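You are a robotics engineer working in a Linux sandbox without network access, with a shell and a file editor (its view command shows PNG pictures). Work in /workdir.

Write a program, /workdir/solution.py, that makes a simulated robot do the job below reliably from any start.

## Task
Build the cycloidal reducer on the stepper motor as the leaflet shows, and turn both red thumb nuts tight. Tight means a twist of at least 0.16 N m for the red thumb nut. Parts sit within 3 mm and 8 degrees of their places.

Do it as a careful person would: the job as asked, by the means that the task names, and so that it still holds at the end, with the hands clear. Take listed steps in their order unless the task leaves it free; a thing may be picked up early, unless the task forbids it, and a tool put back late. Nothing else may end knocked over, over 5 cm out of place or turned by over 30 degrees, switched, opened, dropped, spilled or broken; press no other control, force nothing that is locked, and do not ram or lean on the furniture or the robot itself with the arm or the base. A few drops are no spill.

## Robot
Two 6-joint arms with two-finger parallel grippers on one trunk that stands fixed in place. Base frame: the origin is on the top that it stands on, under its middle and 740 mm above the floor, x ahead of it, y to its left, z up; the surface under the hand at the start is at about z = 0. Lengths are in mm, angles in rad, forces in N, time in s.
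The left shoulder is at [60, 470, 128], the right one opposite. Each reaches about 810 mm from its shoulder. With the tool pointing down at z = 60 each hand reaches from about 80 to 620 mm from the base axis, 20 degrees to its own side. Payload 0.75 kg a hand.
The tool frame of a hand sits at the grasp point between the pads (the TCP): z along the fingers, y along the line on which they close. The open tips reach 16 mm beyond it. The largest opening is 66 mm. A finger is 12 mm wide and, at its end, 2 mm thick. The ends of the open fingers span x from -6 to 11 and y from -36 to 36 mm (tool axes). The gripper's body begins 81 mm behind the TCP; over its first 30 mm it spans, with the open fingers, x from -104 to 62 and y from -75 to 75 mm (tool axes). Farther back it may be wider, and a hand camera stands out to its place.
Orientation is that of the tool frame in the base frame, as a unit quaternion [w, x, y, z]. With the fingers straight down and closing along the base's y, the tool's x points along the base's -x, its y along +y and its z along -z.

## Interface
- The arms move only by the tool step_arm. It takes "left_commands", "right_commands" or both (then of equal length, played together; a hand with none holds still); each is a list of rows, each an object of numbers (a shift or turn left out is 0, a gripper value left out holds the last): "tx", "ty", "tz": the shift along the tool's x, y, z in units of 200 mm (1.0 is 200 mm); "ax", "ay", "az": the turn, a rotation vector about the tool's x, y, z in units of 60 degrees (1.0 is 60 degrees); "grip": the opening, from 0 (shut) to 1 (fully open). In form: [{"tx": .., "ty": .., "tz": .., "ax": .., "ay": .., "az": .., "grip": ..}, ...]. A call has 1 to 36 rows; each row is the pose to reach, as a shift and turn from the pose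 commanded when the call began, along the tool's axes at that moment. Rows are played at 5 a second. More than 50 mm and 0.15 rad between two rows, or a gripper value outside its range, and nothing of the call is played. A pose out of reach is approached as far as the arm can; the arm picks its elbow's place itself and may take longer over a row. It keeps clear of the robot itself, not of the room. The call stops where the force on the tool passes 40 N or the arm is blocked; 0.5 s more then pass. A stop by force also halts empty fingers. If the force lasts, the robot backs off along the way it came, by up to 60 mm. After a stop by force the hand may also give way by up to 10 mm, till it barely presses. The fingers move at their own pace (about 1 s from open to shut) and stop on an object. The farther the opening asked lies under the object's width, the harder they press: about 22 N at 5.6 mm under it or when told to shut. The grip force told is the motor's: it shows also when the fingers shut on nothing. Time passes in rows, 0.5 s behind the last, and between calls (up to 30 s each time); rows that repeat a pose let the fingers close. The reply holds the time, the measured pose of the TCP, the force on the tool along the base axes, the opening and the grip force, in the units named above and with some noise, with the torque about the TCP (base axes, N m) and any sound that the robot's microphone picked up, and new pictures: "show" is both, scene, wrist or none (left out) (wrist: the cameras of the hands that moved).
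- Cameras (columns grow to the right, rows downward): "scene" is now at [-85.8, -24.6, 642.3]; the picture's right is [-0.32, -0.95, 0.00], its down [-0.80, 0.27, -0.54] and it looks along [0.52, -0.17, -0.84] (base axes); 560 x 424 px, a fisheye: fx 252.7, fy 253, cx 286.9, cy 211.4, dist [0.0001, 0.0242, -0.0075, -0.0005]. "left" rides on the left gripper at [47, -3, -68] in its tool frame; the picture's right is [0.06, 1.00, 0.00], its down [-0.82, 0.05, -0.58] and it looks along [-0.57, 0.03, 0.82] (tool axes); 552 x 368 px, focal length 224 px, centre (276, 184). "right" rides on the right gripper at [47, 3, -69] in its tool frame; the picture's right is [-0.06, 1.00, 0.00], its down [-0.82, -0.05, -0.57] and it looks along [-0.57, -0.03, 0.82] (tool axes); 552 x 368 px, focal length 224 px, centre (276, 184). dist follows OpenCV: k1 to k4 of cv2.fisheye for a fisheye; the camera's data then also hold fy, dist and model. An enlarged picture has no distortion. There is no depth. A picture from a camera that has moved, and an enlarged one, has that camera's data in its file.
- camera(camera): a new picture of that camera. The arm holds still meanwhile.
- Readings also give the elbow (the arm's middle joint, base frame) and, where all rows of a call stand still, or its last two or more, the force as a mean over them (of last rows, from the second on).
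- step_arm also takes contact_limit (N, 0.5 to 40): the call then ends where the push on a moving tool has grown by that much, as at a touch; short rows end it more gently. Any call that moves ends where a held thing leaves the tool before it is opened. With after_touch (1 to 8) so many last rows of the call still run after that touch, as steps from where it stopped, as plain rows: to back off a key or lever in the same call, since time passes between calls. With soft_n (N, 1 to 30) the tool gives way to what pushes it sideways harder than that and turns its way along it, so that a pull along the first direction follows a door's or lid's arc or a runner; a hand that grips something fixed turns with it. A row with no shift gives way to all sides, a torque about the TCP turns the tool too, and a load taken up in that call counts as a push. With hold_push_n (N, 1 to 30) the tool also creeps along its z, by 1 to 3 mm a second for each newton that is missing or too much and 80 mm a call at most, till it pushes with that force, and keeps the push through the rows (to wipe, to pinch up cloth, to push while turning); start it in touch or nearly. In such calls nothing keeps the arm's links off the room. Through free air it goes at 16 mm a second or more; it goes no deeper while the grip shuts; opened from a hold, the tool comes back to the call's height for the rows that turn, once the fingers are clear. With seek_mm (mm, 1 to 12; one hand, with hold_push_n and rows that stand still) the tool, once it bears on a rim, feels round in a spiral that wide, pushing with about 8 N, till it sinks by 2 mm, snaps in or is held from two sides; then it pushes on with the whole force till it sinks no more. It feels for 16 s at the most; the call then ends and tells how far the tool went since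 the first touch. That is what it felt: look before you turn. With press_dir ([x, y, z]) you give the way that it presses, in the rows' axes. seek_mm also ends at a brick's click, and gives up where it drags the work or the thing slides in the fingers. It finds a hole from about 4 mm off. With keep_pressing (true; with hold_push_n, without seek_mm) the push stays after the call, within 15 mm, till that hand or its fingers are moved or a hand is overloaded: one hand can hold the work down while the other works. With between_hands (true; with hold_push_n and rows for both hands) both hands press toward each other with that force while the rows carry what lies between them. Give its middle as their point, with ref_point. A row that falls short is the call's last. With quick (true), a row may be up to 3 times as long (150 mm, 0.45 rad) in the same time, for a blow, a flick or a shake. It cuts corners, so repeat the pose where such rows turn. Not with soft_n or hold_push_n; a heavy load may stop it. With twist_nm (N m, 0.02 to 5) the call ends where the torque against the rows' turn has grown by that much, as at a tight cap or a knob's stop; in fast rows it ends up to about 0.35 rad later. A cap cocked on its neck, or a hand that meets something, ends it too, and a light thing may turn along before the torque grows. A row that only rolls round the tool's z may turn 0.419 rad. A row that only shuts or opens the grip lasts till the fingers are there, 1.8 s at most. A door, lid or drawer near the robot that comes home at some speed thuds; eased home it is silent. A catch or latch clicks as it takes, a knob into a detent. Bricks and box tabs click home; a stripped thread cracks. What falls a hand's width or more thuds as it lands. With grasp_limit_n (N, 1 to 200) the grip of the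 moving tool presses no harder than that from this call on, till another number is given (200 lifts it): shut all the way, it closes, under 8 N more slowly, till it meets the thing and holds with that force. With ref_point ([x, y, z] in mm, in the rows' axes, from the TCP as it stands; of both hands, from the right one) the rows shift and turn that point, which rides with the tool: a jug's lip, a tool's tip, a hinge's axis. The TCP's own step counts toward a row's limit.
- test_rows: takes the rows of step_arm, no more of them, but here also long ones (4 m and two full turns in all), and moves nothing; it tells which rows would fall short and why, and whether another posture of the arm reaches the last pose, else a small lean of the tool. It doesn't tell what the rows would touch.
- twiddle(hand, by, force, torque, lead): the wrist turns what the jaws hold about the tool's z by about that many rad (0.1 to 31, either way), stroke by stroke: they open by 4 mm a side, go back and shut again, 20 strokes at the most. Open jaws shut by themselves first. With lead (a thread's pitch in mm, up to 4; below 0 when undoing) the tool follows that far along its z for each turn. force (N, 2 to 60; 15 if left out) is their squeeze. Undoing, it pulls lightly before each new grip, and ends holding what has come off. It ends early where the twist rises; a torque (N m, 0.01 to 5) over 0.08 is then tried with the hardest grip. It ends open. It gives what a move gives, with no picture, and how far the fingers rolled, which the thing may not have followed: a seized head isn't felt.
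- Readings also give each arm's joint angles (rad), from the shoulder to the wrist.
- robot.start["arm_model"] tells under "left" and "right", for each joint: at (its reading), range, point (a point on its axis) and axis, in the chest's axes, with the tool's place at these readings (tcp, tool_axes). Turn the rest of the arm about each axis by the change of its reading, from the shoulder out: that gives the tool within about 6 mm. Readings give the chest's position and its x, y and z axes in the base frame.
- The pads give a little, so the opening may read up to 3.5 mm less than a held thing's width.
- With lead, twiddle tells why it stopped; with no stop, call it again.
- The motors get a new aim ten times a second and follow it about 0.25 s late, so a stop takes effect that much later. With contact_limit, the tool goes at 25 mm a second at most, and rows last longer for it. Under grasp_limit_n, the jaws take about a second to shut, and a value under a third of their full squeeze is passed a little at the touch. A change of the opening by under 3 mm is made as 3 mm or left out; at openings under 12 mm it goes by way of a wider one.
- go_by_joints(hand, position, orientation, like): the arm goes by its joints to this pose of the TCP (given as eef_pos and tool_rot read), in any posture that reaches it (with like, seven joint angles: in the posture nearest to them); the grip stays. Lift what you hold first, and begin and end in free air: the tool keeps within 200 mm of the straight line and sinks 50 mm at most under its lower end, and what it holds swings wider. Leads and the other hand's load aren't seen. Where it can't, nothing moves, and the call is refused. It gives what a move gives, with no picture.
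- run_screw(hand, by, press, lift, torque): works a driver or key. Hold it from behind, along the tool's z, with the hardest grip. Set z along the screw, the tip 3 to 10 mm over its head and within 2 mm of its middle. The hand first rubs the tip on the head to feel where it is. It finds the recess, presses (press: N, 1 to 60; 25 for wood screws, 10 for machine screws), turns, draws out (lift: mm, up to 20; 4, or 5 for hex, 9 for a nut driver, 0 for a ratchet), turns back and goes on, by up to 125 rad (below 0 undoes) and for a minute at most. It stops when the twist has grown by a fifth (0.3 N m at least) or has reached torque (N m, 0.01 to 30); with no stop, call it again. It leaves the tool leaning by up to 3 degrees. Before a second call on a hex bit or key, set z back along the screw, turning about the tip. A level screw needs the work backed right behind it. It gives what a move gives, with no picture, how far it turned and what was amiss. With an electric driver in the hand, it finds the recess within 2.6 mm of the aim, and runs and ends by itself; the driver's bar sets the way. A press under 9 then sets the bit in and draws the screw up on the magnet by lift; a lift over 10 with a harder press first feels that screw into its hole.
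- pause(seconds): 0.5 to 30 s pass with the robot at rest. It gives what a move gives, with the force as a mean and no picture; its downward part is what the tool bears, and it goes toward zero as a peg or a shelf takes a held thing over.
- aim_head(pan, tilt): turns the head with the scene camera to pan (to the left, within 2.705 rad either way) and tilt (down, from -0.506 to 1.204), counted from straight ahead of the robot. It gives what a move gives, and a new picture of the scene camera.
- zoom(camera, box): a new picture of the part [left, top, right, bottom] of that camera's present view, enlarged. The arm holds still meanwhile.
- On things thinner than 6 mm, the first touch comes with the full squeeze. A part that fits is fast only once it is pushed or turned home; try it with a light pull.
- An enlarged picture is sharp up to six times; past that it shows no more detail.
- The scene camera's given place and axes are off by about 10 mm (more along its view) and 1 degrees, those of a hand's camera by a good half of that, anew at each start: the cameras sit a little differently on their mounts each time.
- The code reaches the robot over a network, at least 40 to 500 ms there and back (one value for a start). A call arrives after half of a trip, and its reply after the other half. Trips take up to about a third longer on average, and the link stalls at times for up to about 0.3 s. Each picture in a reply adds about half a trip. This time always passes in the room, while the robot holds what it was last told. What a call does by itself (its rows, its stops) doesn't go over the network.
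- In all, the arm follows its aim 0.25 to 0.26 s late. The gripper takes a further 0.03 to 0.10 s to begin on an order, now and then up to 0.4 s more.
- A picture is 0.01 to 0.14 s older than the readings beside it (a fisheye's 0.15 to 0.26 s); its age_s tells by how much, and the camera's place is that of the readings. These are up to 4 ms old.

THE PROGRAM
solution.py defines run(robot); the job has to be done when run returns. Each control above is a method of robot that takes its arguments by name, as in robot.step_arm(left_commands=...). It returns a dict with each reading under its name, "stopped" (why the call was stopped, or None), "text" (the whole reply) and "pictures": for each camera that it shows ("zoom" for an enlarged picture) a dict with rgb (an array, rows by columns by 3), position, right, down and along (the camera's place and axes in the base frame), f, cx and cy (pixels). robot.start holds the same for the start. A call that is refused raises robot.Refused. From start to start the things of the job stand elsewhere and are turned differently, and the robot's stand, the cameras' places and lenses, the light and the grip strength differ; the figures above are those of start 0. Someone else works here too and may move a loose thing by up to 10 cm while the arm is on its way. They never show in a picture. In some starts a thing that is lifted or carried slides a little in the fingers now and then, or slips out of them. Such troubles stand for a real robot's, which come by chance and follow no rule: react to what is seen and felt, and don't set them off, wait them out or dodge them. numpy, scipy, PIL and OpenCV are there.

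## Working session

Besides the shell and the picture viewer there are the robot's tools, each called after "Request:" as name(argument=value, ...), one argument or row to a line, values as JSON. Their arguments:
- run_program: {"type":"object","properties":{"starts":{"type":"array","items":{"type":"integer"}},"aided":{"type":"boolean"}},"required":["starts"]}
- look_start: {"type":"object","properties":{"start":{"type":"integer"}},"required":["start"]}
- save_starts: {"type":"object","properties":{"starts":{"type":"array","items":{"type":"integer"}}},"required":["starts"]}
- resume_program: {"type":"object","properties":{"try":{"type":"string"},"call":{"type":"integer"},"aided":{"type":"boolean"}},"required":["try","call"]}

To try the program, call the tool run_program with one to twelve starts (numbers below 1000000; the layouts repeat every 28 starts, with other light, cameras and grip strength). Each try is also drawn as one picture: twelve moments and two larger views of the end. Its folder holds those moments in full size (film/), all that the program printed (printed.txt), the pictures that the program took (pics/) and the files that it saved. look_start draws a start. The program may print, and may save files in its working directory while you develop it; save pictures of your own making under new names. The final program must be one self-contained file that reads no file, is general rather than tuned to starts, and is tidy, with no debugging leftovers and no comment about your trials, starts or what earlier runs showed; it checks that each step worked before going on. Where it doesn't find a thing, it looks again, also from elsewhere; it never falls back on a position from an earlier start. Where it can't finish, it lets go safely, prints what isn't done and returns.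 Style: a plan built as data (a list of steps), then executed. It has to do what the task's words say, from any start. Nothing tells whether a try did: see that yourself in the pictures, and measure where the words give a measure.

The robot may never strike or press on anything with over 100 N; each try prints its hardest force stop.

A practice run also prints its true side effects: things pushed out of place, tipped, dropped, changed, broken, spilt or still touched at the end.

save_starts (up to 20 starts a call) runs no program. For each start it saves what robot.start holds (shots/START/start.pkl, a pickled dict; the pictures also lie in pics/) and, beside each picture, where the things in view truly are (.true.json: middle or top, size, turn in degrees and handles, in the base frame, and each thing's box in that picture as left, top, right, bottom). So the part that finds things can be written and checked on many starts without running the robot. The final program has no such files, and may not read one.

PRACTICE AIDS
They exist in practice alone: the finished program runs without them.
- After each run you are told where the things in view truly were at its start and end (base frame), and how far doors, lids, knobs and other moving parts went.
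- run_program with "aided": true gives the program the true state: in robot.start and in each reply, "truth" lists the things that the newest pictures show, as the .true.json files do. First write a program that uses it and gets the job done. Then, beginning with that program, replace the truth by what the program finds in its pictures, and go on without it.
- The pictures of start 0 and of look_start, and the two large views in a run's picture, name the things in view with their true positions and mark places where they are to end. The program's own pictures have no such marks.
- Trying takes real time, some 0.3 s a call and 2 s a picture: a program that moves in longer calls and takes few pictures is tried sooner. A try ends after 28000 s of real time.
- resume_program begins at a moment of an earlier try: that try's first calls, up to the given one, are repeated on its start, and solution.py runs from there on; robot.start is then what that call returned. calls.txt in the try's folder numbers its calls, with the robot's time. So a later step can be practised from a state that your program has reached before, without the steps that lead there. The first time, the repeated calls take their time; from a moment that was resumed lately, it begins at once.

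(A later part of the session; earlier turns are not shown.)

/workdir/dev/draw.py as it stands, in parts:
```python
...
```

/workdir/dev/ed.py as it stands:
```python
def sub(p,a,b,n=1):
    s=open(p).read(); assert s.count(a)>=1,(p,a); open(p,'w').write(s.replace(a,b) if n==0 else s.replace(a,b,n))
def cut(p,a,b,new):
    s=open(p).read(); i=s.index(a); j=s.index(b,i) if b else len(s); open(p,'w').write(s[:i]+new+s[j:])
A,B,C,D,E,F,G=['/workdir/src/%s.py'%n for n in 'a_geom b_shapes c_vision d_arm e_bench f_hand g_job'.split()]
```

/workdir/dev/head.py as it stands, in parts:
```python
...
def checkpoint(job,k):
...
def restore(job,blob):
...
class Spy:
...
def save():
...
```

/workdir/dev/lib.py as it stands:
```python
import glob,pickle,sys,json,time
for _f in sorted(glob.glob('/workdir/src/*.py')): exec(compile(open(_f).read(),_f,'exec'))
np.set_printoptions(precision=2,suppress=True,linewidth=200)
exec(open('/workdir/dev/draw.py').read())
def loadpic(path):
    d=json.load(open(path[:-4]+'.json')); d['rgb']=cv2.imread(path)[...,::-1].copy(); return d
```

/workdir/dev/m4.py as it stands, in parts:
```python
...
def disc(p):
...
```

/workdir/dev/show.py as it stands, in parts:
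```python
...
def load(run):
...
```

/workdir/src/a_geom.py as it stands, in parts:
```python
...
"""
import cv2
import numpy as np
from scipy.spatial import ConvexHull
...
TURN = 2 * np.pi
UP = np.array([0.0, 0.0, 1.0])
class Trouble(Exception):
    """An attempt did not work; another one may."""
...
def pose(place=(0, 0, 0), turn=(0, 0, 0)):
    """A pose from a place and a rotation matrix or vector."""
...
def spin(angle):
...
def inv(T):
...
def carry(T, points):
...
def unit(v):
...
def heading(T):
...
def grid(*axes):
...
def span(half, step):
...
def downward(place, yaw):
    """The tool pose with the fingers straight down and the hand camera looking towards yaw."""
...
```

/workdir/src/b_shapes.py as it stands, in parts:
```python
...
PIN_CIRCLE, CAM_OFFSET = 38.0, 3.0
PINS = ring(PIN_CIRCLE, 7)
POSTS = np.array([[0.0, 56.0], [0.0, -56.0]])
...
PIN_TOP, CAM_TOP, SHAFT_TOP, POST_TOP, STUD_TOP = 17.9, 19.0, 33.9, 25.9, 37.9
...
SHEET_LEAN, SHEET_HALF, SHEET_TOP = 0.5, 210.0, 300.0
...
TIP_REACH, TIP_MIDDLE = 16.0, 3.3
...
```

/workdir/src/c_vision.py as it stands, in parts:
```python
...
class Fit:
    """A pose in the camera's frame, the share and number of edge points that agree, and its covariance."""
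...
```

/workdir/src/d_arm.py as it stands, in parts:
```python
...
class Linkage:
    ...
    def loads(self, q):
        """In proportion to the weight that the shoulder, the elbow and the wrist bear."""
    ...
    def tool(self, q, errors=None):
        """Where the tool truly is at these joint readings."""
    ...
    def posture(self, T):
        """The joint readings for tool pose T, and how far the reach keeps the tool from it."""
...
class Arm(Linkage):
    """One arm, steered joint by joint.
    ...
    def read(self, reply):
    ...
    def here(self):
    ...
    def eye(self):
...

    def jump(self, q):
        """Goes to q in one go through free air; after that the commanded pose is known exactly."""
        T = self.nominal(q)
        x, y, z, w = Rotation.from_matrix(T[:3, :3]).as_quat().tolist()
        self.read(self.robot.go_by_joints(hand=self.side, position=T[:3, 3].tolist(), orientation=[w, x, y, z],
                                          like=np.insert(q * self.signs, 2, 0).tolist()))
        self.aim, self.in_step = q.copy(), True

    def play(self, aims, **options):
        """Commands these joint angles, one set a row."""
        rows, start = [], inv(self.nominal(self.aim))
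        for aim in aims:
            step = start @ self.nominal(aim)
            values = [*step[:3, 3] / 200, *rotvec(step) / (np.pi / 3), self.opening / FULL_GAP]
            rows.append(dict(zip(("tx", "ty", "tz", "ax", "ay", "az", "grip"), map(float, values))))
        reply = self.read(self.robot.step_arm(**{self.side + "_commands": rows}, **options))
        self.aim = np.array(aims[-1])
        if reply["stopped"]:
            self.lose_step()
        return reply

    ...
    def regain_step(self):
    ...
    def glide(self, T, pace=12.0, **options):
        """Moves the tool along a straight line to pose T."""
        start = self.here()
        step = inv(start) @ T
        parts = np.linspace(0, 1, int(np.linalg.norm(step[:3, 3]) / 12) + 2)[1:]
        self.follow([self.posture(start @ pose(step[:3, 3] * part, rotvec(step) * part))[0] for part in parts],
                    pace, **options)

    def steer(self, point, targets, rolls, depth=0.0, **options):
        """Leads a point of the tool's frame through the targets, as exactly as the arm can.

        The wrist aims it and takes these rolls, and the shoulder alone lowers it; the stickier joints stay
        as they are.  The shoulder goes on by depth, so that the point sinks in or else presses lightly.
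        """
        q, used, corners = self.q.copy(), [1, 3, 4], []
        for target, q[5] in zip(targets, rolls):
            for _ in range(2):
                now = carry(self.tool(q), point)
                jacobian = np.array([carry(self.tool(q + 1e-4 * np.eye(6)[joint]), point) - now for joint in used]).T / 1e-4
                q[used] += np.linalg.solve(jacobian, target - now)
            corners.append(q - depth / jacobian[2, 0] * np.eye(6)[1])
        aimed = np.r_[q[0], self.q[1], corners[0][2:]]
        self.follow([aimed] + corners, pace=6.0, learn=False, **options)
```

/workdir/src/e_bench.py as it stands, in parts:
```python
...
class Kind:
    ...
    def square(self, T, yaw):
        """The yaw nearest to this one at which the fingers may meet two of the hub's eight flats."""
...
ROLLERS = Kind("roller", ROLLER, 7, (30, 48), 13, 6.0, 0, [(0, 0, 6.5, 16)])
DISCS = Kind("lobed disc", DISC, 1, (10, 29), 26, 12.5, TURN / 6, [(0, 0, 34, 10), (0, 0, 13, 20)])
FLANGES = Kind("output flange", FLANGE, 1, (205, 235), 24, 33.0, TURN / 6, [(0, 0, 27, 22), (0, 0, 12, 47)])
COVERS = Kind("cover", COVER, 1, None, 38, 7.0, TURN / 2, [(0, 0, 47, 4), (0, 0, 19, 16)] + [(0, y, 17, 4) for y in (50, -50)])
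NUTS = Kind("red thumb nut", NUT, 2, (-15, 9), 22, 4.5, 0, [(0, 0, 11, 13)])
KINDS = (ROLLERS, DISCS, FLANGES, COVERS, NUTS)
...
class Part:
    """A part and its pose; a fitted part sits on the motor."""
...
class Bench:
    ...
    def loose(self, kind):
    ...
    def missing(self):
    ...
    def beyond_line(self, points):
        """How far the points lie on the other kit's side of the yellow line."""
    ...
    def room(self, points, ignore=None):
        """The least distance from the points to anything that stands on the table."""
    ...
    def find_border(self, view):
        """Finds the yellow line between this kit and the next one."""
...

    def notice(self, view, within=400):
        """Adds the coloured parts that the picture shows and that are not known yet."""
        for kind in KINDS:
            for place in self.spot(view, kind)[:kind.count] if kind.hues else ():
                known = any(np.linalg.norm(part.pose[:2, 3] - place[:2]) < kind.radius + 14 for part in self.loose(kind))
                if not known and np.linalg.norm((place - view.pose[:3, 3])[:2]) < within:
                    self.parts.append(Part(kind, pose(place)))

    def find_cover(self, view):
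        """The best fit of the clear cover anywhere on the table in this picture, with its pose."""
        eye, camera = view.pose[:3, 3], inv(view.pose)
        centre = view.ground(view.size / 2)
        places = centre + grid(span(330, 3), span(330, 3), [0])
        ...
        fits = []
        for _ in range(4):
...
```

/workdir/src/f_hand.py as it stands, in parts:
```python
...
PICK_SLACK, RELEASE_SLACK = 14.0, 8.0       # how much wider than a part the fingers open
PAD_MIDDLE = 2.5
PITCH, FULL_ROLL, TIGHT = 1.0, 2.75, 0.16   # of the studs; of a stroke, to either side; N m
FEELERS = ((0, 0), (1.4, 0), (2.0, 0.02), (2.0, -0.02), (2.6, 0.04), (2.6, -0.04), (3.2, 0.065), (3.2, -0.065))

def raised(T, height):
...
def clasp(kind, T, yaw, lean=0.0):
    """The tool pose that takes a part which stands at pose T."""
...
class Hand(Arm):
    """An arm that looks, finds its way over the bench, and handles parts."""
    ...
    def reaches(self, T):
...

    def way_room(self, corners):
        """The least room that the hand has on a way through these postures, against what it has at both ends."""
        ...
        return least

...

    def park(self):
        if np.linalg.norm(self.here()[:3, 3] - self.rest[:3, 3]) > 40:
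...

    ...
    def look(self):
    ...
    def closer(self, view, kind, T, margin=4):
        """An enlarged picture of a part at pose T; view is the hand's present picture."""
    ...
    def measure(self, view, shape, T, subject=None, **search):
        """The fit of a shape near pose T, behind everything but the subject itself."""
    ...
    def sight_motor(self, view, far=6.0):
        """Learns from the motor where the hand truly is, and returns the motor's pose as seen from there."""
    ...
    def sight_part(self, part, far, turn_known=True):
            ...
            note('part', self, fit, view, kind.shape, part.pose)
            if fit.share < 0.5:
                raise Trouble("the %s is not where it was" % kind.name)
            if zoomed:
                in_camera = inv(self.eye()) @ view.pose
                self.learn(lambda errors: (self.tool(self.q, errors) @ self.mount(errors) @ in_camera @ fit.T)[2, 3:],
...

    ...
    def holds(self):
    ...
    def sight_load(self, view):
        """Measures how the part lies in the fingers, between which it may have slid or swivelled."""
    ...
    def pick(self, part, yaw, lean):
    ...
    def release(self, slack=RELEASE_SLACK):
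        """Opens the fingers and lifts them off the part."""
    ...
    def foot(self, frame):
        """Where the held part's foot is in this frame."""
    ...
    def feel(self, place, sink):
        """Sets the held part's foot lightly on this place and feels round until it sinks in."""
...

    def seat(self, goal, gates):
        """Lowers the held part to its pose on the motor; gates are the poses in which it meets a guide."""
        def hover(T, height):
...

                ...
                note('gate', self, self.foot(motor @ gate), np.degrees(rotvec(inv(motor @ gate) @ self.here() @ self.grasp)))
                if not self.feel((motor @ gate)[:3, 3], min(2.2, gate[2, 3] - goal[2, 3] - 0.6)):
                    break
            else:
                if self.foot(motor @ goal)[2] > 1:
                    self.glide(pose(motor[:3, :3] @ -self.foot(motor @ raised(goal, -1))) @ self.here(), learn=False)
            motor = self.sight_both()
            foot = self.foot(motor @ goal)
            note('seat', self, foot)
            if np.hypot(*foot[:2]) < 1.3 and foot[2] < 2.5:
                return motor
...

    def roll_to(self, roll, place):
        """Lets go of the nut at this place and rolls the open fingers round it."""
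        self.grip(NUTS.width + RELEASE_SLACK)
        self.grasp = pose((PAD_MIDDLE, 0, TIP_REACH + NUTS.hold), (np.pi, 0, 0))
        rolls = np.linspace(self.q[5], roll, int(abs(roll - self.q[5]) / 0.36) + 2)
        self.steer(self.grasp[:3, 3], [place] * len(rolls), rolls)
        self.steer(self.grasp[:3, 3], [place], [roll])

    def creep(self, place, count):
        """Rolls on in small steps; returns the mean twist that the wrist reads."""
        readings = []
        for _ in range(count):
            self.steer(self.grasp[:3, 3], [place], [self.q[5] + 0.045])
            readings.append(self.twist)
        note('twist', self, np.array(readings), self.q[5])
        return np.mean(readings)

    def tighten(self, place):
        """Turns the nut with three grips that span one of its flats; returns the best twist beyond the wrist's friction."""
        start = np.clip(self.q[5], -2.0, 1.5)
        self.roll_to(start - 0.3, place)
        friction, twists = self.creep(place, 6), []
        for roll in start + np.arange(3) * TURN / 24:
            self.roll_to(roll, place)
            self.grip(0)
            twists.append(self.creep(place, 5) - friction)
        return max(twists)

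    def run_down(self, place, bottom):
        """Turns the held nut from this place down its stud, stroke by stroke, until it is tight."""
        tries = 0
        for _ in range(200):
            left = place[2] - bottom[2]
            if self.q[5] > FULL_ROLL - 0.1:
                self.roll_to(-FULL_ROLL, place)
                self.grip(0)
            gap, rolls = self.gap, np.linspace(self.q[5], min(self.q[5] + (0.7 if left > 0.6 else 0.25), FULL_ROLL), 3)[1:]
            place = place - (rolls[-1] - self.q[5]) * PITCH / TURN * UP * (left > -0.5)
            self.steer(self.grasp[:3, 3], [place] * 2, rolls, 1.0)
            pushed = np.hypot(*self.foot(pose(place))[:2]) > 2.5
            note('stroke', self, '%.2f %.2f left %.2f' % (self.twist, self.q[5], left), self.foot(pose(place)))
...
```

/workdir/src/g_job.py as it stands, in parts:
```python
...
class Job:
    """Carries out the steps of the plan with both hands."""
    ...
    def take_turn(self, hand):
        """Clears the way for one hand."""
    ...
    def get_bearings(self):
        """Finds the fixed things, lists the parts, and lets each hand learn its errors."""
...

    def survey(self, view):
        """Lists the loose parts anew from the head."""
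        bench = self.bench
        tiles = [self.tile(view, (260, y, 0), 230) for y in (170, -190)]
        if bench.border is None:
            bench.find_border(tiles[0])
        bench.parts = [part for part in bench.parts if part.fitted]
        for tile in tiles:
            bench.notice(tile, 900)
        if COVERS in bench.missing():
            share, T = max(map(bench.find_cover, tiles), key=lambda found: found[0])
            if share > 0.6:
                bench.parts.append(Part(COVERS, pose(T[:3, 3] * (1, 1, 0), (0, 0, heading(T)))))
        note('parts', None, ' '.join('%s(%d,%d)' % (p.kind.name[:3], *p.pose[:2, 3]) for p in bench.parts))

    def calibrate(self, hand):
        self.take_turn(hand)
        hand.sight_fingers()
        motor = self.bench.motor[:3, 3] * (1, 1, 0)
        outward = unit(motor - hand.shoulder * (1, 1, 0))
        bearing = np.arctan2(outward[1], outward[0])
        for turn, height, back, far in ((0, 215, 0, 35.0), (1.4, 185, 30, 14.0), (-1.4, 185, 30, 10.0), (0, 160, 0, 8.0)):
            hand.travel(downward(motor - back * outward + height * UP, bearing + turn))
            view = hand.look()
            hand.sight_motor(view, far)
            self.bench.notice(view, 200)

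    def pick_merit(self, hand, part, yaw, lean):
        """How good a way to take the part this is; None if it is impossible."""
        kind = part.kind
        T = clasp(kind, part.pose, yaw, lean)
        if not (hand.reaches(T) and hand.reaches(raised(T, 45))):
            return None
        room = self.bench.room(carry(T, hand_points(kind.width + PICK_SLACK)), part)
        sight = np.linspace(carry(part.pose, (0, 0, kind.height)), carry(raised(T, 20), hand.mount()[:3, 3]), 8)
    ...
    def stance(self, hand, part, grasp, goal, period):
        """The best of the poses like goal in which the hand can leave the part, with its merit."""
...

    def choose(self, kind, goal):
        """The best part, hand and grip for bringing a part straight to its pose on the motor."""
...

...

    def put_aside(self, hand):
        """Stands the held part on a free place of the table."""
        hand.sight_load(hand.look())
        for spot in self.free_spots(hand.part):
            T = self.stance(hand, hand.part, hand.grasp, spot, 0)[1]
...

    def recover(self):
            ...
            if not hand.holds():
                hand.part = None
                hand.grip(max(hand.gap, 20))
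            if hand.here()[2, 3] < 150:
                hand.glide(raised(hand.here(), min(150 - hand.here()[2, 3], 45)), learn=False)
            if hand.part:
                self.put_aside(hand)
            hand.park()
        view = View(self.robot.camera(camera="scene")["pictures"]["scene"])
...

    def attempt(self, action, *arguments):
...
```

```bash
cd /workdir && f(){ sed -E 's/ F \[[^]]*\]//; s/ sd \[[^]]*\]//; s/ +/ /g; s/\[ /[/g' | cut -c1-150; }; awk '/CHECKPOINT 9/,/CHECKPOINT 10/' runs/024_start2/log.txt | f | tail -32; echo; awk '/CHECKPOINT 7/,/CHECKPOINT 8/' runs/024_start3/log.txt | f | tail -22
```

```text
[366] r motor 0.82 206 f223 d [0.45 -0.16 0.12] [0.04 0.17 -0.04] T:l60/0 T:o0/0
[367] r load 0.80 330 f360 d [-0.13 0.09 0.07] [0.3 -0.38 0.26] in-hand [1.52 0.15 21.17] axis [0.78 -0.71] T:c90/1
[370] r motor 0.81 200 f223 d [-0.27 0.42 -0.03] [0.06 0.1 0.09] T:l60/0 T:o0/0
[371] r load 0.79 322 f358 d [0.11 -0.06 0.21] [-0.05 0.01 -0.07] in-hand [1.39 0.14 20.95] axis [0.79 -0.66] T:c90/1
[371] r gate [0.73 -0.57 4.54] [-0.06 0.02 -0.11] gap 34.6
[372] r feel 0 [1.38 0.95 4.06] gap 34.6
[373] r feel 1 [1.73 1.3 4.22] gap 34.6
[374] r feel 2 [0.49 0.09 4.03] gap 34.6
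[375] r feel 3 [-1.12 0.57 4.06] gap 34.6
[376] r feel 4 [-1.62 0.3 3.49] gap 34.6
[377] r feel 5 [-0.48 -1.84 -5.03] gap 34.6
[377] r gate [-1.03 -1.93 3.07] [-1.63 1.5 2.2 ] gap 34.6
[378] r feel 0 [-0.01 0.96 1.96] gap 34.6
[379] r feel 1 [0.36 0.71 0.96] gap 34.7
[380] r feel 2 [0.14 -0.92 -5.78] gap 34.6
[382] r motor 0.80 171 f223 d [-0.23 0.11 0.2 ] [0.11 0.11 -0.05] T:l60/0 T:o1/0
[383] r load 0.79 263 f357 d [-0.11 0.02 0.06] [-0.07 0.17 -0.05] in-hand [1.5 0.12 20.89] axis [0.66 -0.54] T:c91/3
[383] r seat [0.07 0.95 2.62] gap 34.6
[385] r motor 0.81 195 f223 d [0.33 0.17 -0.11] [0.12 0.07 -0.07] T:l60/0 T:o1/0
[386] r load 0.79 321 f357 d [-0.08 -0.04 -0.07] [0.24 -0.04 0.14] in-hand [1.57 0.05 20.96] axis [0.6 -0.77] T:c90/3
[388] r motor 0.82 199 f223 d [-0.15 0.04 0.47] [0.09 0.14 -0.02] T:l60/0 T:o1/0
[389] r load 0.81 332 f358 d [0.33 -0.14 -0.39] [-0.47 -0.37 -0.27] in-hand [1.2 0.05 21.35] axis [1.12 -0.47] T:c90/1
[389] r gate [0.46 -0.1 2.91] [-0.4 -0.47 -0.22] gap 34.6
[390] r feel 0 [-1.09 -0.52 -5.04] gap 34.6
[390] r gate [-1.62 -0.6 3.05] [-1.29 0.05 -0.23] gap 34.6
[391] r feel 0 [-0.14 -0.16 -4.88] gap 34.6
[393] r motor 0.81 176 f223 d [-0.62 -0.09 -0.26] [0.02 0.07 -0. ] T:l60/0 T:o0/0
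[394] r load 0.75 238 f359 d [-0.35 0.2 0.46] [0.31 0.54 0.1 ] in-hand [1.61 0.1 20.9 ] axis [0.51 -0.55] T:c90/2
[394] r seat [0.49 1.01 2. ] gap 34.6
[397] r motor 0.84 241 f223 d [-0.49 0.3 0.16] [0.1 -0.01 0.02] T:l60/0 T:o0/0
[398] r check 0.84 292 f437 d [0.48 1.02 0.49] [-0.01 -0.56 -0.52] T:c90/0
[398] CHECKPOINT 10

[261] l motor 0.95 185 f223 d [-0.21 0.03 -0.55] [0.05 -0.01 -0.06] T:l60/1
[262] l load 0.86 274 f437 d [-0.03 0.05 -0.05] [0.14 -0.01 0.06] in-hand [3.38 0.16 28.85] axis [-0.01 -0.09] T:l60/1
[264] l motor 0.95 171 f223 d [-0.38 0.61 -0.71] [0.14 -0.02 0.01] T:l60/0
[265] l load 0.85 271 f439 d [-0.03 -0.02 0.13] [0.01 0.02 -0.03] in-hand [3.38 0.13 28.72] axis [-0.03 -0.08] T:l60/0
[265] l gate [-0.26 -0.26 3.06] [0.13 -0.05 -0.01] gap 23.1
[266] l feel 0 [-0.96 1.24 -6.04] gap 23.1
[267] l gate [-0.01 -0.62 1.43] [0.03 -0.1 -0.03] gap 23.1
[268] l feel 0 [-0.1 0.45 -2.97] gap 23.1
[268] l gate [0.44 0.1 0.03] [0.33 -0.46 -0.01] gap 23.1
[269] l feel 0 [-0.1 0.44 0.03] gap 23.1
[270] l feel 1 [0.29 -0.38 -0.39] gap 23.1
[271] l feel 2 [0.12 -0.05 -1.1 ] gap 23.1
[272] l feel 3 [0.23 -1.28 -0.51] gap 23.1
[273] l feel 4 [0.1 -0.03 -1.01] gap 23.1
[274] l feel 5 [0.45 -0.78 -1.91] gap 23.1
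[275] l feel 6 [-0.24 -0.51 -8.63] gap 23.1
[277] l motor 0.98 205 f223 d [0.1 0.34 -0.06] [0.11 -0.02 -0.02] T:l56/4
[278] l load 0.86 243 f437 d [0.59 -1.09 0.2 ] [-3.75 -2.16 0.23] in-hand [2.15 -0.07 28.53] axis [4.25 0.5 ] T:l56/4
[278] l seat [0.17 -1.02 1.46] gap 23.1
[281] l motor 0.92 219 f223 d [-0.12 -0.11 -0.16] [0.04 -0.06 -0.09] T:l57/0
[282] l check 0.86 276 f504 d [0.12 -0.08 -1.15] [-0.26 -0.12 -3.08] T:l57/0
[282] CHECKPOINT 8
```

```bash
cd /workdir
python3 - <<'E'
exec(open('dev/ed.py').read())
cut(D,'    def steer(',None,'''    def steer(self, point, targets, rolls, depth=0.0, learn=False):
        """Leads a point of the tool's frame through targets of one height, as exactly as the arm can.

        The wrist aims it and takes these rolls, and the shoulder alone lowers it; the stickier joints stay
        as they are.  The shoulder goes on by depth, so that the point sinks in or else presses lightly.
        """
        q, used, corners = self.q.copy(), [1, 3, 4], []
        for target, roll in zip(targets, rolls):
            q[5] = roll
            for _ in range(2):
                now = carry(self.tool(q), point)
                jacobian = np.array([carry(self.tool(q + 1e-4 * np.eye(6)[joint]), point) - now for joint in used]).T / 1e-4
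                q[used] += np.linalg.solve(jacobian, target - now)
            corners.append(q.copy())
        corners = np.array(corners[:1] + corners)
        drop = (self.q[1] - q[1]) * jacobian[2, 0] + depth
        corners[:, 1] = self.q[1]
        corners[1:, 1] -= drop / jacobian[2, 0] * (abs(drop) > 1)
        self.follow(corners, pace=6.0, learn=learn)
''')
cut(D,'''        self.read(self.robot.go_by''','''        self.aim, self.in_step = q.copy(), True''','''        self.read(self.ask("go_by_joints", hand=self.side, position=T[:3, 3].tolist(), orientation=[w, x, y, z],
                           like=np.insert(q * self.signs, 2, 0).tolist()))
''')
sub(D,'''self.read(self.robot.step_arm(**{self.side + "_commands": rows}, **options))''','''self.read(self.ask("step_arm", **{self.side + "_commands": rows}))''')
sub(D,'def play(self, aims, **options)','def play(self, aims)')
sub(D,'''    def jump(self''','''    def ask(self, control, **arguments):
        try:
            return getattr(self.robot, control)(**arguments)
        except self.robot.Refused as refusal:
            raise Trouble("the %s arm refused to move: %s" % (self.side, refusal))

    def jump(self''')
sub(D,', **options','',0)

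cut(F,'    def way_room(','    def park(','''    def room_at(self, q, body):
        points = carry(self.tool(q), body)
        return min(self.bench.room(points, self.part), points[:, 2].min())

    def clear(self, way):
        """Whether the hand keeps its distance on a way through these postures; near the ends less has to do."""
        body = self.body()
        ends = [(q, self.room_at(q, body)) for q in (self.q, way[-1])]
        for a, b in zip([self.q] + way, way):
            for q in np.linspace(a, b, int(abs(b - a) @ LEVERS / 14) + 2)[1:]:
                if self.room_at(q, body) < min(14, *(room - 1.5 + 0.12 * abs(q - end) @ LEVERS for end, room in ends)):
                    return False
        return True

    def ways(self, T):
        """Ways to pose T, the low and short ones first; the later ones roll the hand at a roomy place."""
        start, goal = self.here(), self.posture(T)[0]
        yield [goal]
        for place in (None, (230, 0), (230, self.shoulder[1] / 3), (280, self.shoulder[1] / 2)):
            for height in (130, 150, 170, 195, 230):
                up, over = (self.posture(raised(P, max(0, height - P[2, 3])))[0] for P in (start, T))
                hubs = [np.r_[self.posture(downward((*place, height + 20), 0))[0][:5], q[5]] for q in (up, over) if place]
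                yield [up, *hubs, over, goal]

    def travel(self, T):
        """Goes to pose T, or as near as the arm reaches, by the first way that is clear."""
        self.regain_step()
        way = next(filter(self.clear, self.ways(T)), None)
        if way is None:
            raise Trouble("the %s hand finds no clear way" % self.side)
        self.follow(way, pace=22.0 if self.part else 35.0)

''')
sub(F,'PAD_MIDDLE = 2.5\n','PAD_MIDDLE = 2.5\nLEVERS = np.array([500, 500, 400, 200, 200, 100])       # mm that the hand moves for a rad of each joint\n')
sub(F,'''            if fit.share < 0.5:
                raise Trouble("the %s is not where it was" % kind.name)
''','''            if fit.share < 0.5:
                self.bench.parts.remove(part)
                raise Trouble("the %s is not where it was" % kind.name)
''')
sub(F,'''    def seat(self, goal, gates):
        """Lowers the held part to its pose on the motor; gates are the poses in which it meets a guide."""''','''    def seat(self, goal, gates, outward):
        """Lowers the held part to its pose on the motor, and leaves it pushed outward by so much.

        gates are the poses in which it meets a guide.
        """''')
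sub(F,'''                if self.foot(motor @ goal)[2] > 1:
                    self.glide(pose(motor[:3, :3] @ -self.foot(motor @ raised(goal, -1))) @ self.here(), learn=False)
''','''                if self.foot(motor @ goal)[2] > 1:
                    self.glide(hover(goal @ spin(heading(inv(motor @ goal) @ self.here() @ self.grasp)), -1), learn=False)
                if outward:
                    self.steer(self.grasp[:3, 3], [carry(motor, goal[:3, 3] + outward * unit(goal[:3, 3]))], [self.q[5]])
''')
sub(F,'''                if not self.feel((motor @ gate)[:3, 3], min(2.2, gate[2, 3] - goal[2, 3] - 0.6)):
                    break
''','''                sink = min(2.2, gate[2, 3] - goal[2, 3] - 0.6)
                if self.foot(motor @ gate)[2] > -sink and not self.feel((motor @ gate)[:3, 3], sink):
                    break
''')
sub(F,"if np.hypot(*foot[:2]) < 1.3 and foot[2] < 2.5:","if np.hypot(*foot[:2]) < (1.2 if kind is NUTS else 2.0) and foot[2] < 3:")
cut(F,'    def roll_to(',None,'''    def roll_to(self, roll, place):
        """Lets go of the nut at this place and rolls the open fingers round it."""
        self.grip(NUTS.width + RELEASE_SLACK)
        self.grasp = pose((PAD_MIDDLE, 0, TIP_REACH + NUTS.hold), (np.pi, 0, 0))
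        rolls = np.linspace(self.q[5], roll, int(abs(roll - self.q[5]) / 0.36) + 2)
        for _ in range(4):
            self.steer(self.grasp[:3, 3], [place] * len(rolls), rolls, learn=True)
            if np.linalg.norm(self.foot(pose(place))) < 1.6:
                break
            rolls = [roll]

    def creep(self, place, count):
        """Rolls on in small steps, and yields the twist that the wrist reads after each."""
        for _ in range(count):
            self.steer(self.grasp[:3, 3], [place], [self.q[5] + 0.045])
            note('twist', self, '%.2f %.2f' % (self.twist, self.q[5]))
            yield self.twist

    def tighten(self, place):
        """Turns the nut with three grips that span one of its flats; returns the best twist beyond the wrist's friction."""
        start = np.clip(self.q[5], -2.0, 1.5)
        self.roll_to(start - 0.3, place)
        friction, twists, best = np.mean(list(self.creep(place, 6))), [0, 0], 0
        for roll in start + np.arange(3) * TURN / 24:
            self.roll_to(roll, place)
            self.grip(0)
            for twist in self.creep(place, 5):
                twists.append(twist - friction)
                best = max(best, np.mean(twists[-3:]))
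                if best > 1.5 * TIGHT:
                    return best
        return best

    def run_down(self, place, bottom):
        """Turns the held nut from this place down its stud, stroke by stroke; returns the twist at the end."""
        twists, pushed = [], False
        for _ in range(200):
            left = place[2] - bottom[2]
            if pushed or self.q[5] > FULL_ROLL - 0.1:
                self.roll_to(-FULL_ROLL, place)
                self.grip(0)
            if not self.holds():
                raise Trouble("the nut has left the %s hand" % self.side)
            gap, rolls = self.gap, np.linspace(self.q[5], min(self.q[5] + (0.7 if left > 0.8 else 0.25), FULL_ROLL), 3)[1:]
            place = place - (rolls[-1] - self.q[5]) * PITCH / TURN * UP * (left > -0.5)
            self.steer(self.grasp[:3, 3], [place] * 2, rolls, 0.7)
            pushed = np.hypot(*self.foot(pose(place))[:2]) > 2.8
            note('stroke', self, '%.2f %.2f left %.2f' % (self.twist, self.q[5], left), self.foot(pose(place)))
            if self.twist > 0.25 or (left < 0.8 and (pushed or abs(self.gap - gap) > 0.45)):
                twists.append(self.tighten(place))
                if twists[-1] > 1.25 * TIGHT or sum(twist > 0.6 * TIGHT for twist in twists) == 3:
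                    break
        return max(twists, default=0)
''')

cut(G,'    def survey(','    def calibrate(','''    def survey(self, view):
        """Lists the loose parts anew from the head; those that it does not see are kept while some are missing."""
        bench = self.bench
        tiles = [self.tile(view, (260, y, 0), 230) for y in (170, -190)]
        if bench.border is None:
            bench.find_border(tiles[0])
        known = [part for part in bench.parts if not part.fitted]
        bench.parts = [part for part in bench.parts if part.fitted]
        for tile in tiles:
            bench.notice(tile, 900)
        bench.notice_cover(tiles)
        for part in known:
            if part.kind in bench.missing() and not bench.knows(part.kind, part.pose[:3, 3]):
                bench.parts.append(part)
        note('parts', None, ' '.join('%s(%d,%d)' % (p.kind.name[:3], *p.pose[:2, 3]) for p in bench.parts if not p.fitted))

    def look_round(self, kind):
        """Looks with the hands for a part that the head does not see, first behind the motor."""
        x, y = self.bench.motor[:2, 3]
        places = [(x + 70, y, 1), (x + 70, y, -1)] + [(px, side * py, side) for side in (1, -1)
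                                                      for px, py in ((400, 220), (200, 250), (200, 60))]
        for x, y, side in places:
            hand = self.hands[side < 0]
            self.take_turn(hand)
            hand.travel(downward((x, y, 215), np.arctan2(y - hand.shoulder[1], x - hand.shoulder[0])))
            view = hand.look()
            self.bench.notice(view, 260)
            self.bench.notice_cover([view])
            note('round', hand, x, y, len(self.bench.loose(kind)))
            if self.bench.loose(kind):
                return
        raise Trouble("no %s is to be seen" % kind.name)

''')
cut(G,'    def choose(','    def put_aside(','''    def choose(self, parts, goals):
        """The best hand, part, grip and goal for bringing one of these parts straight to the motor.

        What only one hand can reach comes first.
        """
        def alone(hand, T):
            return not any(other.reaches(raised(clasp(kind, T, 0), 45)) for other in self.hands if other is not hand)

        kind, options = parts[0].kind, []
        for hand in self.hands:
            ends = None
            for part in parts:
                for yaw in kind.square(part.pose, np.arange(24) * TURN / 24):
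                    merit = self.pick_merit(hand, part, yaw, 0.0)
                    if merit is None:
                        continue
                    if kind.period or ends is None:
                        grasp = inv(clasp(kind, part.pose, yaw)) @ part.pose
                        ends = [(self.stance(hand, part, grasp, goal, kind.period)[0], goal) for goal in goals]
                        ends = [(worth + 8 * alone(hand, goal), goal) for worth, goal in ends if worth is not None]
                    options += [(merit + worth + 12 * alone(hand, part.pose), hand, part, yaw, goal) for worth, goal in ends]
        return max(options, key=lambda option: option[0], default=None)

    def relay(self, parts, goals):
        """Moves one of these parts to a free place from which a hand can bring it straight to the motor."""
        kind = parts[0].kind
        picks = [(self.pick_merit(hand, part, yaw, lean), hand, part, yaw, lean) for hand in self.hands for part in parts
                 for lean in span(0.6, 0.15) for yaw in kind.square(part.pose, np.arange(24) * TURN / 24)]
        picks = sorted((pick for pick in picks if pick[0] is not None), key=lambda pick: -pick[0])
        for _, hand, part, yaw, lean in picks[:12]:
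            place, grasp = part.pose, inv(clasp(kind, part.pose, yaw, lean)) @ part.pose
            for spot in self.free_spots(part):
                part.pose = self.stance(hand, part, grasp, spot, 0)[1]
                handy = part.pose is not None and self.choose([part], goals)
                part.pose = place
                if handy:
                    note('relay', hand, kind.name, part.pose[:2, 3], yaw, lean, spot[:2, 3])
                    self.take_turn(hand)
                    hand.pick(part, yaw, lean)
                    return self.put_aside(hand, [spot])
        raise Trouble("no %s can be reached" % kind.name)

    def free_spots(self, part):
        """Places between the arms with room for the part and a hand, best first."""
        reach = np.hypot(*part.kind.points[:, :2].T).max()
        places = grid(np.arange(120, 400, 15), span(240, 15), [0])
        rooms = np.array([self.bench.room(place[None], part) for place in places]) - reach
        merits = (np.minimum(rooms, 40) - abs(places[:, 1]) / 10 - places[:, 0] / 30
                  - np.maximum(190 - np.hypot(*places[:, :2].T), 0) / 3)
        return [pose(places[index]) for index in np.argsort(-merits) if rooms[index] > 12][:60]

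    def vacant(self, step):
        """The poses of this step on the motor that no part has taken yet."""
        taken = [part.pose[:3, 3] for part in self.bench.parts if part.fitted and part.kind is step.kind]
        goals = [self.bench.motor @ place for place in step.places]
        return [goal for goal in goals if all(np.linalg.norm(goal[:3, 3] - place) > 10 for place in taken)]

    def fit(self, step):
        """Brings one part of this step to its place."""
        motor, kind = self.bench.motor, step.kind
        if not self.bench.loose(kind):
            self.look_round(kind)
        choice = self.choose(self.bench.loose(kind), self.vacant(step))
        if choice is None:
            self.relay(self.bench.loose(kind), self.vacant(step))
            choice = self.choose(self.bench.loose(kind), self.vacant(step))
        if choice is None:
            raise Trouble("no hand can bring the %s to the motor" % kind.name)
        _, hand, part, yaw, goal = choice
        note('choice', hand, kind.name, part.pose[:2, 3], yaw)
        self.take_turn(hand)
        hand.pick(part, yaw, 0.0)
        goal = self.stance(hand, part, hand.grasp, goal, kind.period)[1]
        if goal is None:
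            raise Trouble("the %s sits badly in the %s hand" % (kind.name, hand.side))
        goal = inv(motor) @ goal
        offs = {other.kind: other.off for other in self.bench.parts if other.fitted}
        gates = [offs.get(guide, np.eye(4)) @ raised(goal, height - goal[2, 3]) for height, guide in step.gates]
        if kind is NUTS:
            rest = raised(gates[0], -1.4)
            seen = hand.seat(rest, gates, 0)
            note('tight', hand, hand.run_down((seen @ rest)[:3, 3], (seen @ goal)[:3, 3]))
        else:
            hand.seat(goal, gates, step.outward)
        hand.release()
        part.pose, part.fitted = motor @ goal, True
        view = hand.look()
        seen = hand.sight_motor(view)
        view = hand.closer(view, kind, seen @ goal)
        fit = hand.measure(view, kind.shape, seen @ goal, part, far=(3, 3, 5),
                           spread=(2, 2, 3, 0.02, 0.02, 1e-4 if kind is FLANGES else 0.05))
        note('check', hand, fit, view, kind.shape, seen @ goal)
        lies = inv(seen) @ view.pose @ fit.T
        note('radial', hand, '%.2f' % (np.hypot(*lies[:2, 3]) - np.hypot(*goal[:2, 3])))
        part.off = pose((*carry(lies, (0, 0, kind.height))[:2], goal[2, 3]), (0, 0, heading(lies))) @ inv(goal)

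''')
sub(G,'''    def put_aside(self, hand):
        """Stands the held part on a free place of the table."""
        hand.sight_load(hand.look())
        for spot in self.free_spots(hand.part):''','''    def put_aside(self, hand, wishes=()):
        """Stands the held part on the first of these places that suits, else on any free one."""
        for spot in [*wishes, *self.free_spots(hand.part)]:''')
sub(G,'''            if hand.part:
                self.put_aside(hand)''','''            if hand.part:
                hand.sight_load(hand.look())
                self.put_aside(hand)''')
sub(G,'''                hand.part = None
''','''                self.bench.parts = [part for part in self.bench.parts if part is not hand.part]
                hand.part = None
''')
cut(E,'    def notice(','    def find_cover(','''    def knows(self, kind, place):
        return any(np.linalg.norm(part.pose[:2, 3] - place[:2]) < kind.radius + 14 for part in self.loose(kind))

    def notice(self, view, within):
        """Adds the coloured parts that the picture shows and that are not known yet."""
        for kind in KINDS:
            for place in self.spot(view, kind)[:kind.count] if kind.hues else ():
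                if not self.knows(kind, place) and np.linalg.norm((place - view.pose[:3, 3])[:2]) < within:
                    self.parts.append(Part(kind, pose(place)))

    def notice_cover(self, views):
        if COVERS in self.missing():
            share, T = max(map(self.find_cover, views), key=lambda found: found[0])
            if share > 0.6:
                self.parts.append(Part(COVERS, pose(T[:3, 3] * (1, 1, 0), (0, 0, heading(T)))))

''')
open('src/h_plan.py','w').write('''

# ---------------------------------------------------------------- the plan

# places: the parts' poses on the motor; gates: the heights of a part's foot at which it meets a guide, each with
# the kind of part that this guide belongs to; outward: how hard a part with play is left pushed away from the shaft.
Step = namedtuple("Step", "text kind places gates outward", defaults=[0.0])

PLAN = [
    Step("slide the seven rollers onto the pins", ROLLERS, [pose((*pin, 0)) for pin in PINS], [(PIN_TOP, None)], 1.5),
    Step("set the lobed disc on the cam", DISCS, [pose((CAM_OFFSET, 0, 0), (0, 0, TURN / 12))],
         [(SHAFT_TOP, None), (CAM_TOP, None), (16, None)]),
    Step("set the output flange's pins into the disc", FLANGES, [pose((0, 0, 3), (0, 0, TURN / 12))],
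         [(17, None), (9.8, DISCS)]),
    Step("lay the cover over the flange and the studs", COVERS, [pose((0, 0, 26))],
         [(50, FLANGES), (46, FLANGES), (STUD_TOP, None)]),
    Step("turn both red thumb nuts tight", NUTS, [pose((*post, 30)) for post in POSTS], [(STUD_TOP, None)]),
]
''')
sub(A,'import cv2\n','from collections import namedtuple\n\nimport cv2\n')
E
cat > dev/x5.py <<'E'
def run(robot):
    robot=Spy(robot)
    try:
        if 'RESUME' in globals():
            robot.start=pickle.loads(RESUME[2]); job=Job(robot); restore(job,RESUME[1])
        else:
            job=Job(robot); job.get_bearings()
        for step in PLAN:
            while job.vacant(step):
                checkpoint(job,sum(p.fitted for p in job.bench.parts)); job.attempt(job.fit,step)
        job.take_turn(None)
    except Exception:
        import traceback; print(traceback.format_exc()[-300:])
    save()
E
cat > dev/sim.py <<'E'
# kinematic dry run of the planner on random layouts:  sim.py first count
exec(open('/workdir/dev/lib.py').read())
import traceback
START=pickle.load(open(glob.glob('/workdir/runs/016_*/log.pkl')[0],'rb'))[1][0][2]
EV=[]
def note(tag,hand=None,*a):
    if tag=='relay': EV.append('~%s%s(%d,%d)l%.2f>(%d,%d)'%(hand.side[0],a[0][:3],*a[1],a[3],*a[4]))
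class R: start=START; Refused=KeyError
def follow(self,corners,pace=0,learn=0): self.q=np.array(corners[-1]); self.gap=self.opening if self.opening else self.gap
Arm.follow=follow; Arm.regain_step=lambda s:None
def grip(self,o): self.opening=o; self.gap=o or 20
Arm.grip=grip
Hand.look=lambda s:None; Hand.sight_part=lambda *a,**k:None; Hand.sight_load=lambda *a:None
Hand.sight_motor=lambda s,*a:s.bench.motor; Hand.feel=lambda s,place,sink:(s.steer(s.grasp[:3,3],[place],[s.q[5]],3),True)[1]
Hand.run_down=lambda *a:0.3; Hand.closer=lambda s,*a:type('V',(),dict(pose=np.eye(4)))
Hand.measure=lambda s,v,sh,T,*a,**k:Fit(T,1,100,np.eye(6))
def layout(seed):
    r=np.random.default_rng(seed); job=Job(R); b=job.bench
    mx,my=r.choice([280,330]),r.choice([-80,-30,20]); b.motor=pose((mx,my,60)); b.border=np.array([0,my+320.+r.uniform(0,10)])
    b.sheet=pose((mx+r.uniform(170,220),r.uniform(-60,60),0),(0,0,r.uniform(-.09,.09)))@pose(turn=(0,SHEET_LEAN,0))
    for kind in KINDS[::-1]:
        for _ in range(kind.count):
            while 1:
                T=pose((r.uniform(60,480),r.uniform(-360,325),0),(0,0,r.uniform(0,7) if kind.period else 0)); p=T[:3,3]; pts=carry(T,kind.points)
                d=min(np.hypot(p[0]-60,p[1]-s*470) for s in(1,-1))
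                if 172<d<600 and np.hypot(*p[:2])>130 and b.room(pts)>18 and b.beyond_line(pts).max()<-15 and carry(inv(b.sheet),pts)[:,0].max()<-25: break
            b.parts.append(Part(kind,T))
    for h in job.hands: h.q=h.posture(h.rest)[0]; h.gap=66
    return job
if __name__=='__main__':
  for seed in range(int(sys.argv[1]),int(sys.argv[1])+int(sys.argv[2])):
    job=layout(seed); EV.clear(); t=time.time(); res='ok'
    try:
        for step in PLAN:
            while job.vacant(step): job.fit(step)
        job.take_turn(None)
    except Trouble as e: res='FAIL %s %s @%s'%(e,[p.pose[:2,3].round().tolist() for p in job.bench.loose(step.kind)],[f.name for f in traceback.extract_tb(e.__traceback__)][1:])
    if res!='ok' or len(sys.argv)>3: print(seed,job.bench.motor[:2,3],res,'%.0fs'%(time.time()-t),' '.join(EV),flush=True)
    else: print(seed,'ok%d'%len(EV),end='; ',flush=True)
E
(python3 dev/sim.py 0 6 v > /tmp/a.txt 2>&1 & python3 dev/sim.py 6 6 v > /tmp/b.txt 2>&1; wait); cut -c1-330 /tmp/a.txt /tmp/b.txt
```

```text
Traceback (most recent call last):
  File "/workdir/dev/sim.py", line 35, in <module>
    while job.vacant(step): job.fit(step)
                            ~~~~~~~^^^^^^
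  File "/workdir/src/g_job.py", line 209, in fit
    hand.seat(goal, gates, step.outward)
    ~~~~~~~~~^^^^^^^^^^^^^^^^^^^^^^^^^^^
  File "/workdir/src/f_hand.py", line 287, in seat
    self.glide(hover(goal @ spin(heading(inv(motor @ goal) @ self.here() @ self.grasp)), -1), learn=False)
    ~~~~~~~~~~^^^^^^^^^^^^^^^^^^^^^^^^^^^^^^^^^^^^^^^^^^^^^^^^^^^^^^^^^^^^^^^^^^^^^^^^^^^^^^^^^^^^^^^^^^^^
TypeError: Arm.glide() got an unexpected keyword argument 'learn'
Traceback (most recent call last):
  File "/workdir/dev/sim.py", line 35, in <module>
    while job.vacant(step): job.fit(step)
                            ~~~~~~~^^^^^^
  File "/workdir/src/g_job.py", line 209, in fit
    hand.seat(goal, gates, step.outward)
    ~~~~~~~~~^^^^^^^^^^^^^^^^^^^^^^^^^^^
  File "/workdir/src/f_hand.py", line 287, in seat
    self.glide(hover(goal @ spin(heading(inv(motor @ goal) @ self.here() @ self.grasp)), -1), learn=False)
    ~~~~~~~~~~^^^^^^^^^^^^^^^^^^^^^^^^^^^^^^^^^^^^^^^^^^^^^^^^^^^^^^^^^^^^^^^^^^^^^^^^^^^^^^^^^^^^^^^^^^^^
TypeError: Arm.glide() got an unexpected keyword argument 'learn'
```

```bash
cd /workdir && python3 - <<'E'
exec(open('dev/ed.py').read())
sub(D,'def glide(self, T, pace=12.0):','def glide(self, T, learn=True):')
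sub(D,'''for part in parts],
                    pace)''','''for part in parts],
                    12.0, learn)''')
E
export OMP_NUM_THREADS=1 OPENBLAS_NUM_THREADS=1; (timeout 550 python3 dev/sim.py 0 6 v > /tmp/a.txt 2>&1 & timeout 550 python3 dev/sim.py 6 6 v > /tmp/b.txt 2>&1; wait); cut -c1-330 /tmp/a.txt /tmp/b.txt
```

```text
0 [330. -30.] FAIL the right hand finds no clear way [[195.0, -0.0]] @['fit', 'pick', 'sight_pins', 'travel'] 6s ~lrol(160,240)l-0.15>(195,0) ~rout(237,-340)l-0.15>(195,0)
1 [280. -30.] FAIL the right hand finds no clear way [[375.0, -168.0]] @['fit', 'seat', 'travel'] 5s ~lrol(94,225)l-0.15>(180,45)
2 [330. -80.] FAIL the left hand finds no clear way [[417.0, 81.0]] @['fit', 'relay', 'put_aside', 'set_down', 'travel'] 9s ~lrol(308,164)l0.00>(195,0) ~lrol(437,212)l0.00>(195,0) ~lrol(68,210)l-0.15>(195,0) ~rrol(132,-235)l-0.15>(195,0) ~llob(416,81)l0.00>(180,-30)
3 [330. -80.] FAIL the right hand finds no clear way [[363.0, -210.0]] @['fit', 'seat', 'travel'] 8s ~lrol(467,179)l0.00>(195,0) ~rrol(215,-301)l-0.15>(195,0) ~rrol(142,-236)l-0.15>(195,0) ~llob(240,159)l0.00>(195,0)
4 [330.  20.] FAIL the left hand finds no clear way [[135.0, 57.0]] @['fit', 'seat', 'travel'] 4s ~lrol(172,276)l-0.15>(195,0)
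5 [330.  20.] FAIL the left hand finds no clear way [[195.0, -0.0]] @['fit', 'seat', 'travel'] 7s ~lrol(155,253)l-0.15>(195,0) ~lrol(66,279)l-0.30>(195,0) ~rout(293,-174)l0.00>(195,0)
6 [280. -30.] FAIL the right hand finds no clear way [[417.0, -64.0]] @['fit', 'seat', 'travel'] 7s ~lrol(104,233)l-0.15>(180,45) ~rlob(111,-232)l-0.15>(150,-120)
7 [330. -30.] FAIL the right hand finds no clear way [[167.0, -55.0]] @['fit', 'seat', 'travel'] 7s ~rrol(64,-228)l-0.15>(195,15) ~lrol(172,243)l-0.15>(195,15) ~rrol(215,-357)l-0.15>(195,15)
8 [330. -80.] FAIL the right hand finds no clear way [[238.0, -185.0]] @['fit', 'seat', 'travel'] 7s ~lrol(270,151)l0.00>(195,0) ~llob(313,83)l0.00>(195,30)
9 [280.  20.] FAIL the left hand finds no clear way [[113.0, 300.0]] @['fit', 'relay', 'put_aside', 'set_down', 'travel'] 6s ~rrol(141,-317)l-0.45>(180,-60) ~lrol(113,299)l-0.45>(180,-60)
10 [330.  20.] FAIL the left hand finds no clear way [[195.0, 0.0]] @['fit', 'seat', 'travel'] 8s ~rrol(170,-257)l-0.15>(195,0) ~rlob(418,-150)l0.00>(195,0) ~lout(118,260)l-0.30>(195,0)
11 [280. -80.] FAIL the right hand finds no clear way [[146.0, 19.0]] @['fit', 'seat', 'travel'] 6s ~lrol(74,219)l-0.15>(225,30) ~rrol(67,-250)l-0.30>(225,30) ~rrol(193,-298)l-0.30>(225,30)
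```

```bash
cd /workdir && python3 - <<'E'
exec(open('dev/ed.py').read())
cut(F,'    def room_at(','    def ways(','''    def clear(self, way):
        """Whether the hand keeps its distance on a way through these postures; over the ends less has to do."""
        def probe(q):
            points = carry(self.tool(q), body)
            return points[0, :2], min(self.bench.room(points, self.part), points[:, 2].min())

        body = self.body()
        ends = [probe(self.q), probe(way[-1])]
        for a, b in zip([self.q] + way, way):
            for q in np.linspace(a, b, int(abs(b - a) @ LEVERS / 14) + 2)[1:]:
                place, room = probe(q)
                if room < min(14, *(least - 1.5 + 0.15 * max(np.linalg.norm(place - end) - 10, 0) for end, least in ends)):
                    return False
        return True

''')
E
export OMP_NUM_THREADS=1 OPENBLAS_NUM_THREADS=1; (timeout 550 python3 dev/sim.py 0 20 > /tmp/a.txt 2>&1 & timeout 550 python3 dev/sim.py 20 20 > /tmp/b.txt 2>&1; wait); cut -c1-330 /tmp/a.txt /tmp/b.txt | sed -E 's/ ~.*//'
```

```text
0 ok4; 1 ok2; 2 ok6; 3 ok6; 4 ok2; 5 ok3; 6 ok3; 7 ok3; 8 ok4; 9 ok2; 10 ok4; 11 ok5; 12 ok5; 13 ok3; 14 ok1; 15 [330.  20.] FAIL the left hand finds no clear way [[169.0, -222.0], [77.0, -125.0], [257.0, -74.0], [438.0, -299.0], [322.0, -121.0], [71.0, 170.0], [237.0, 309.0]] @['fit', 'seat', 'travel'] 1s 
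16 ok3; 17 ok4; 18 ok4; 19 ok2; 
20 ok4; 21 ok2; 22 ok5; 23 ok2; 24 ok4; 25 ok4; 26 ok3; 27 ok4; 28 ok3; 29 ok4; 30 ok2; 31 ok2; 32 ok3; 33 ok1; 34 ok1; 35 ok1; 36 ok2; 37 ok4; 38 ok2; 39 ok4; 
```

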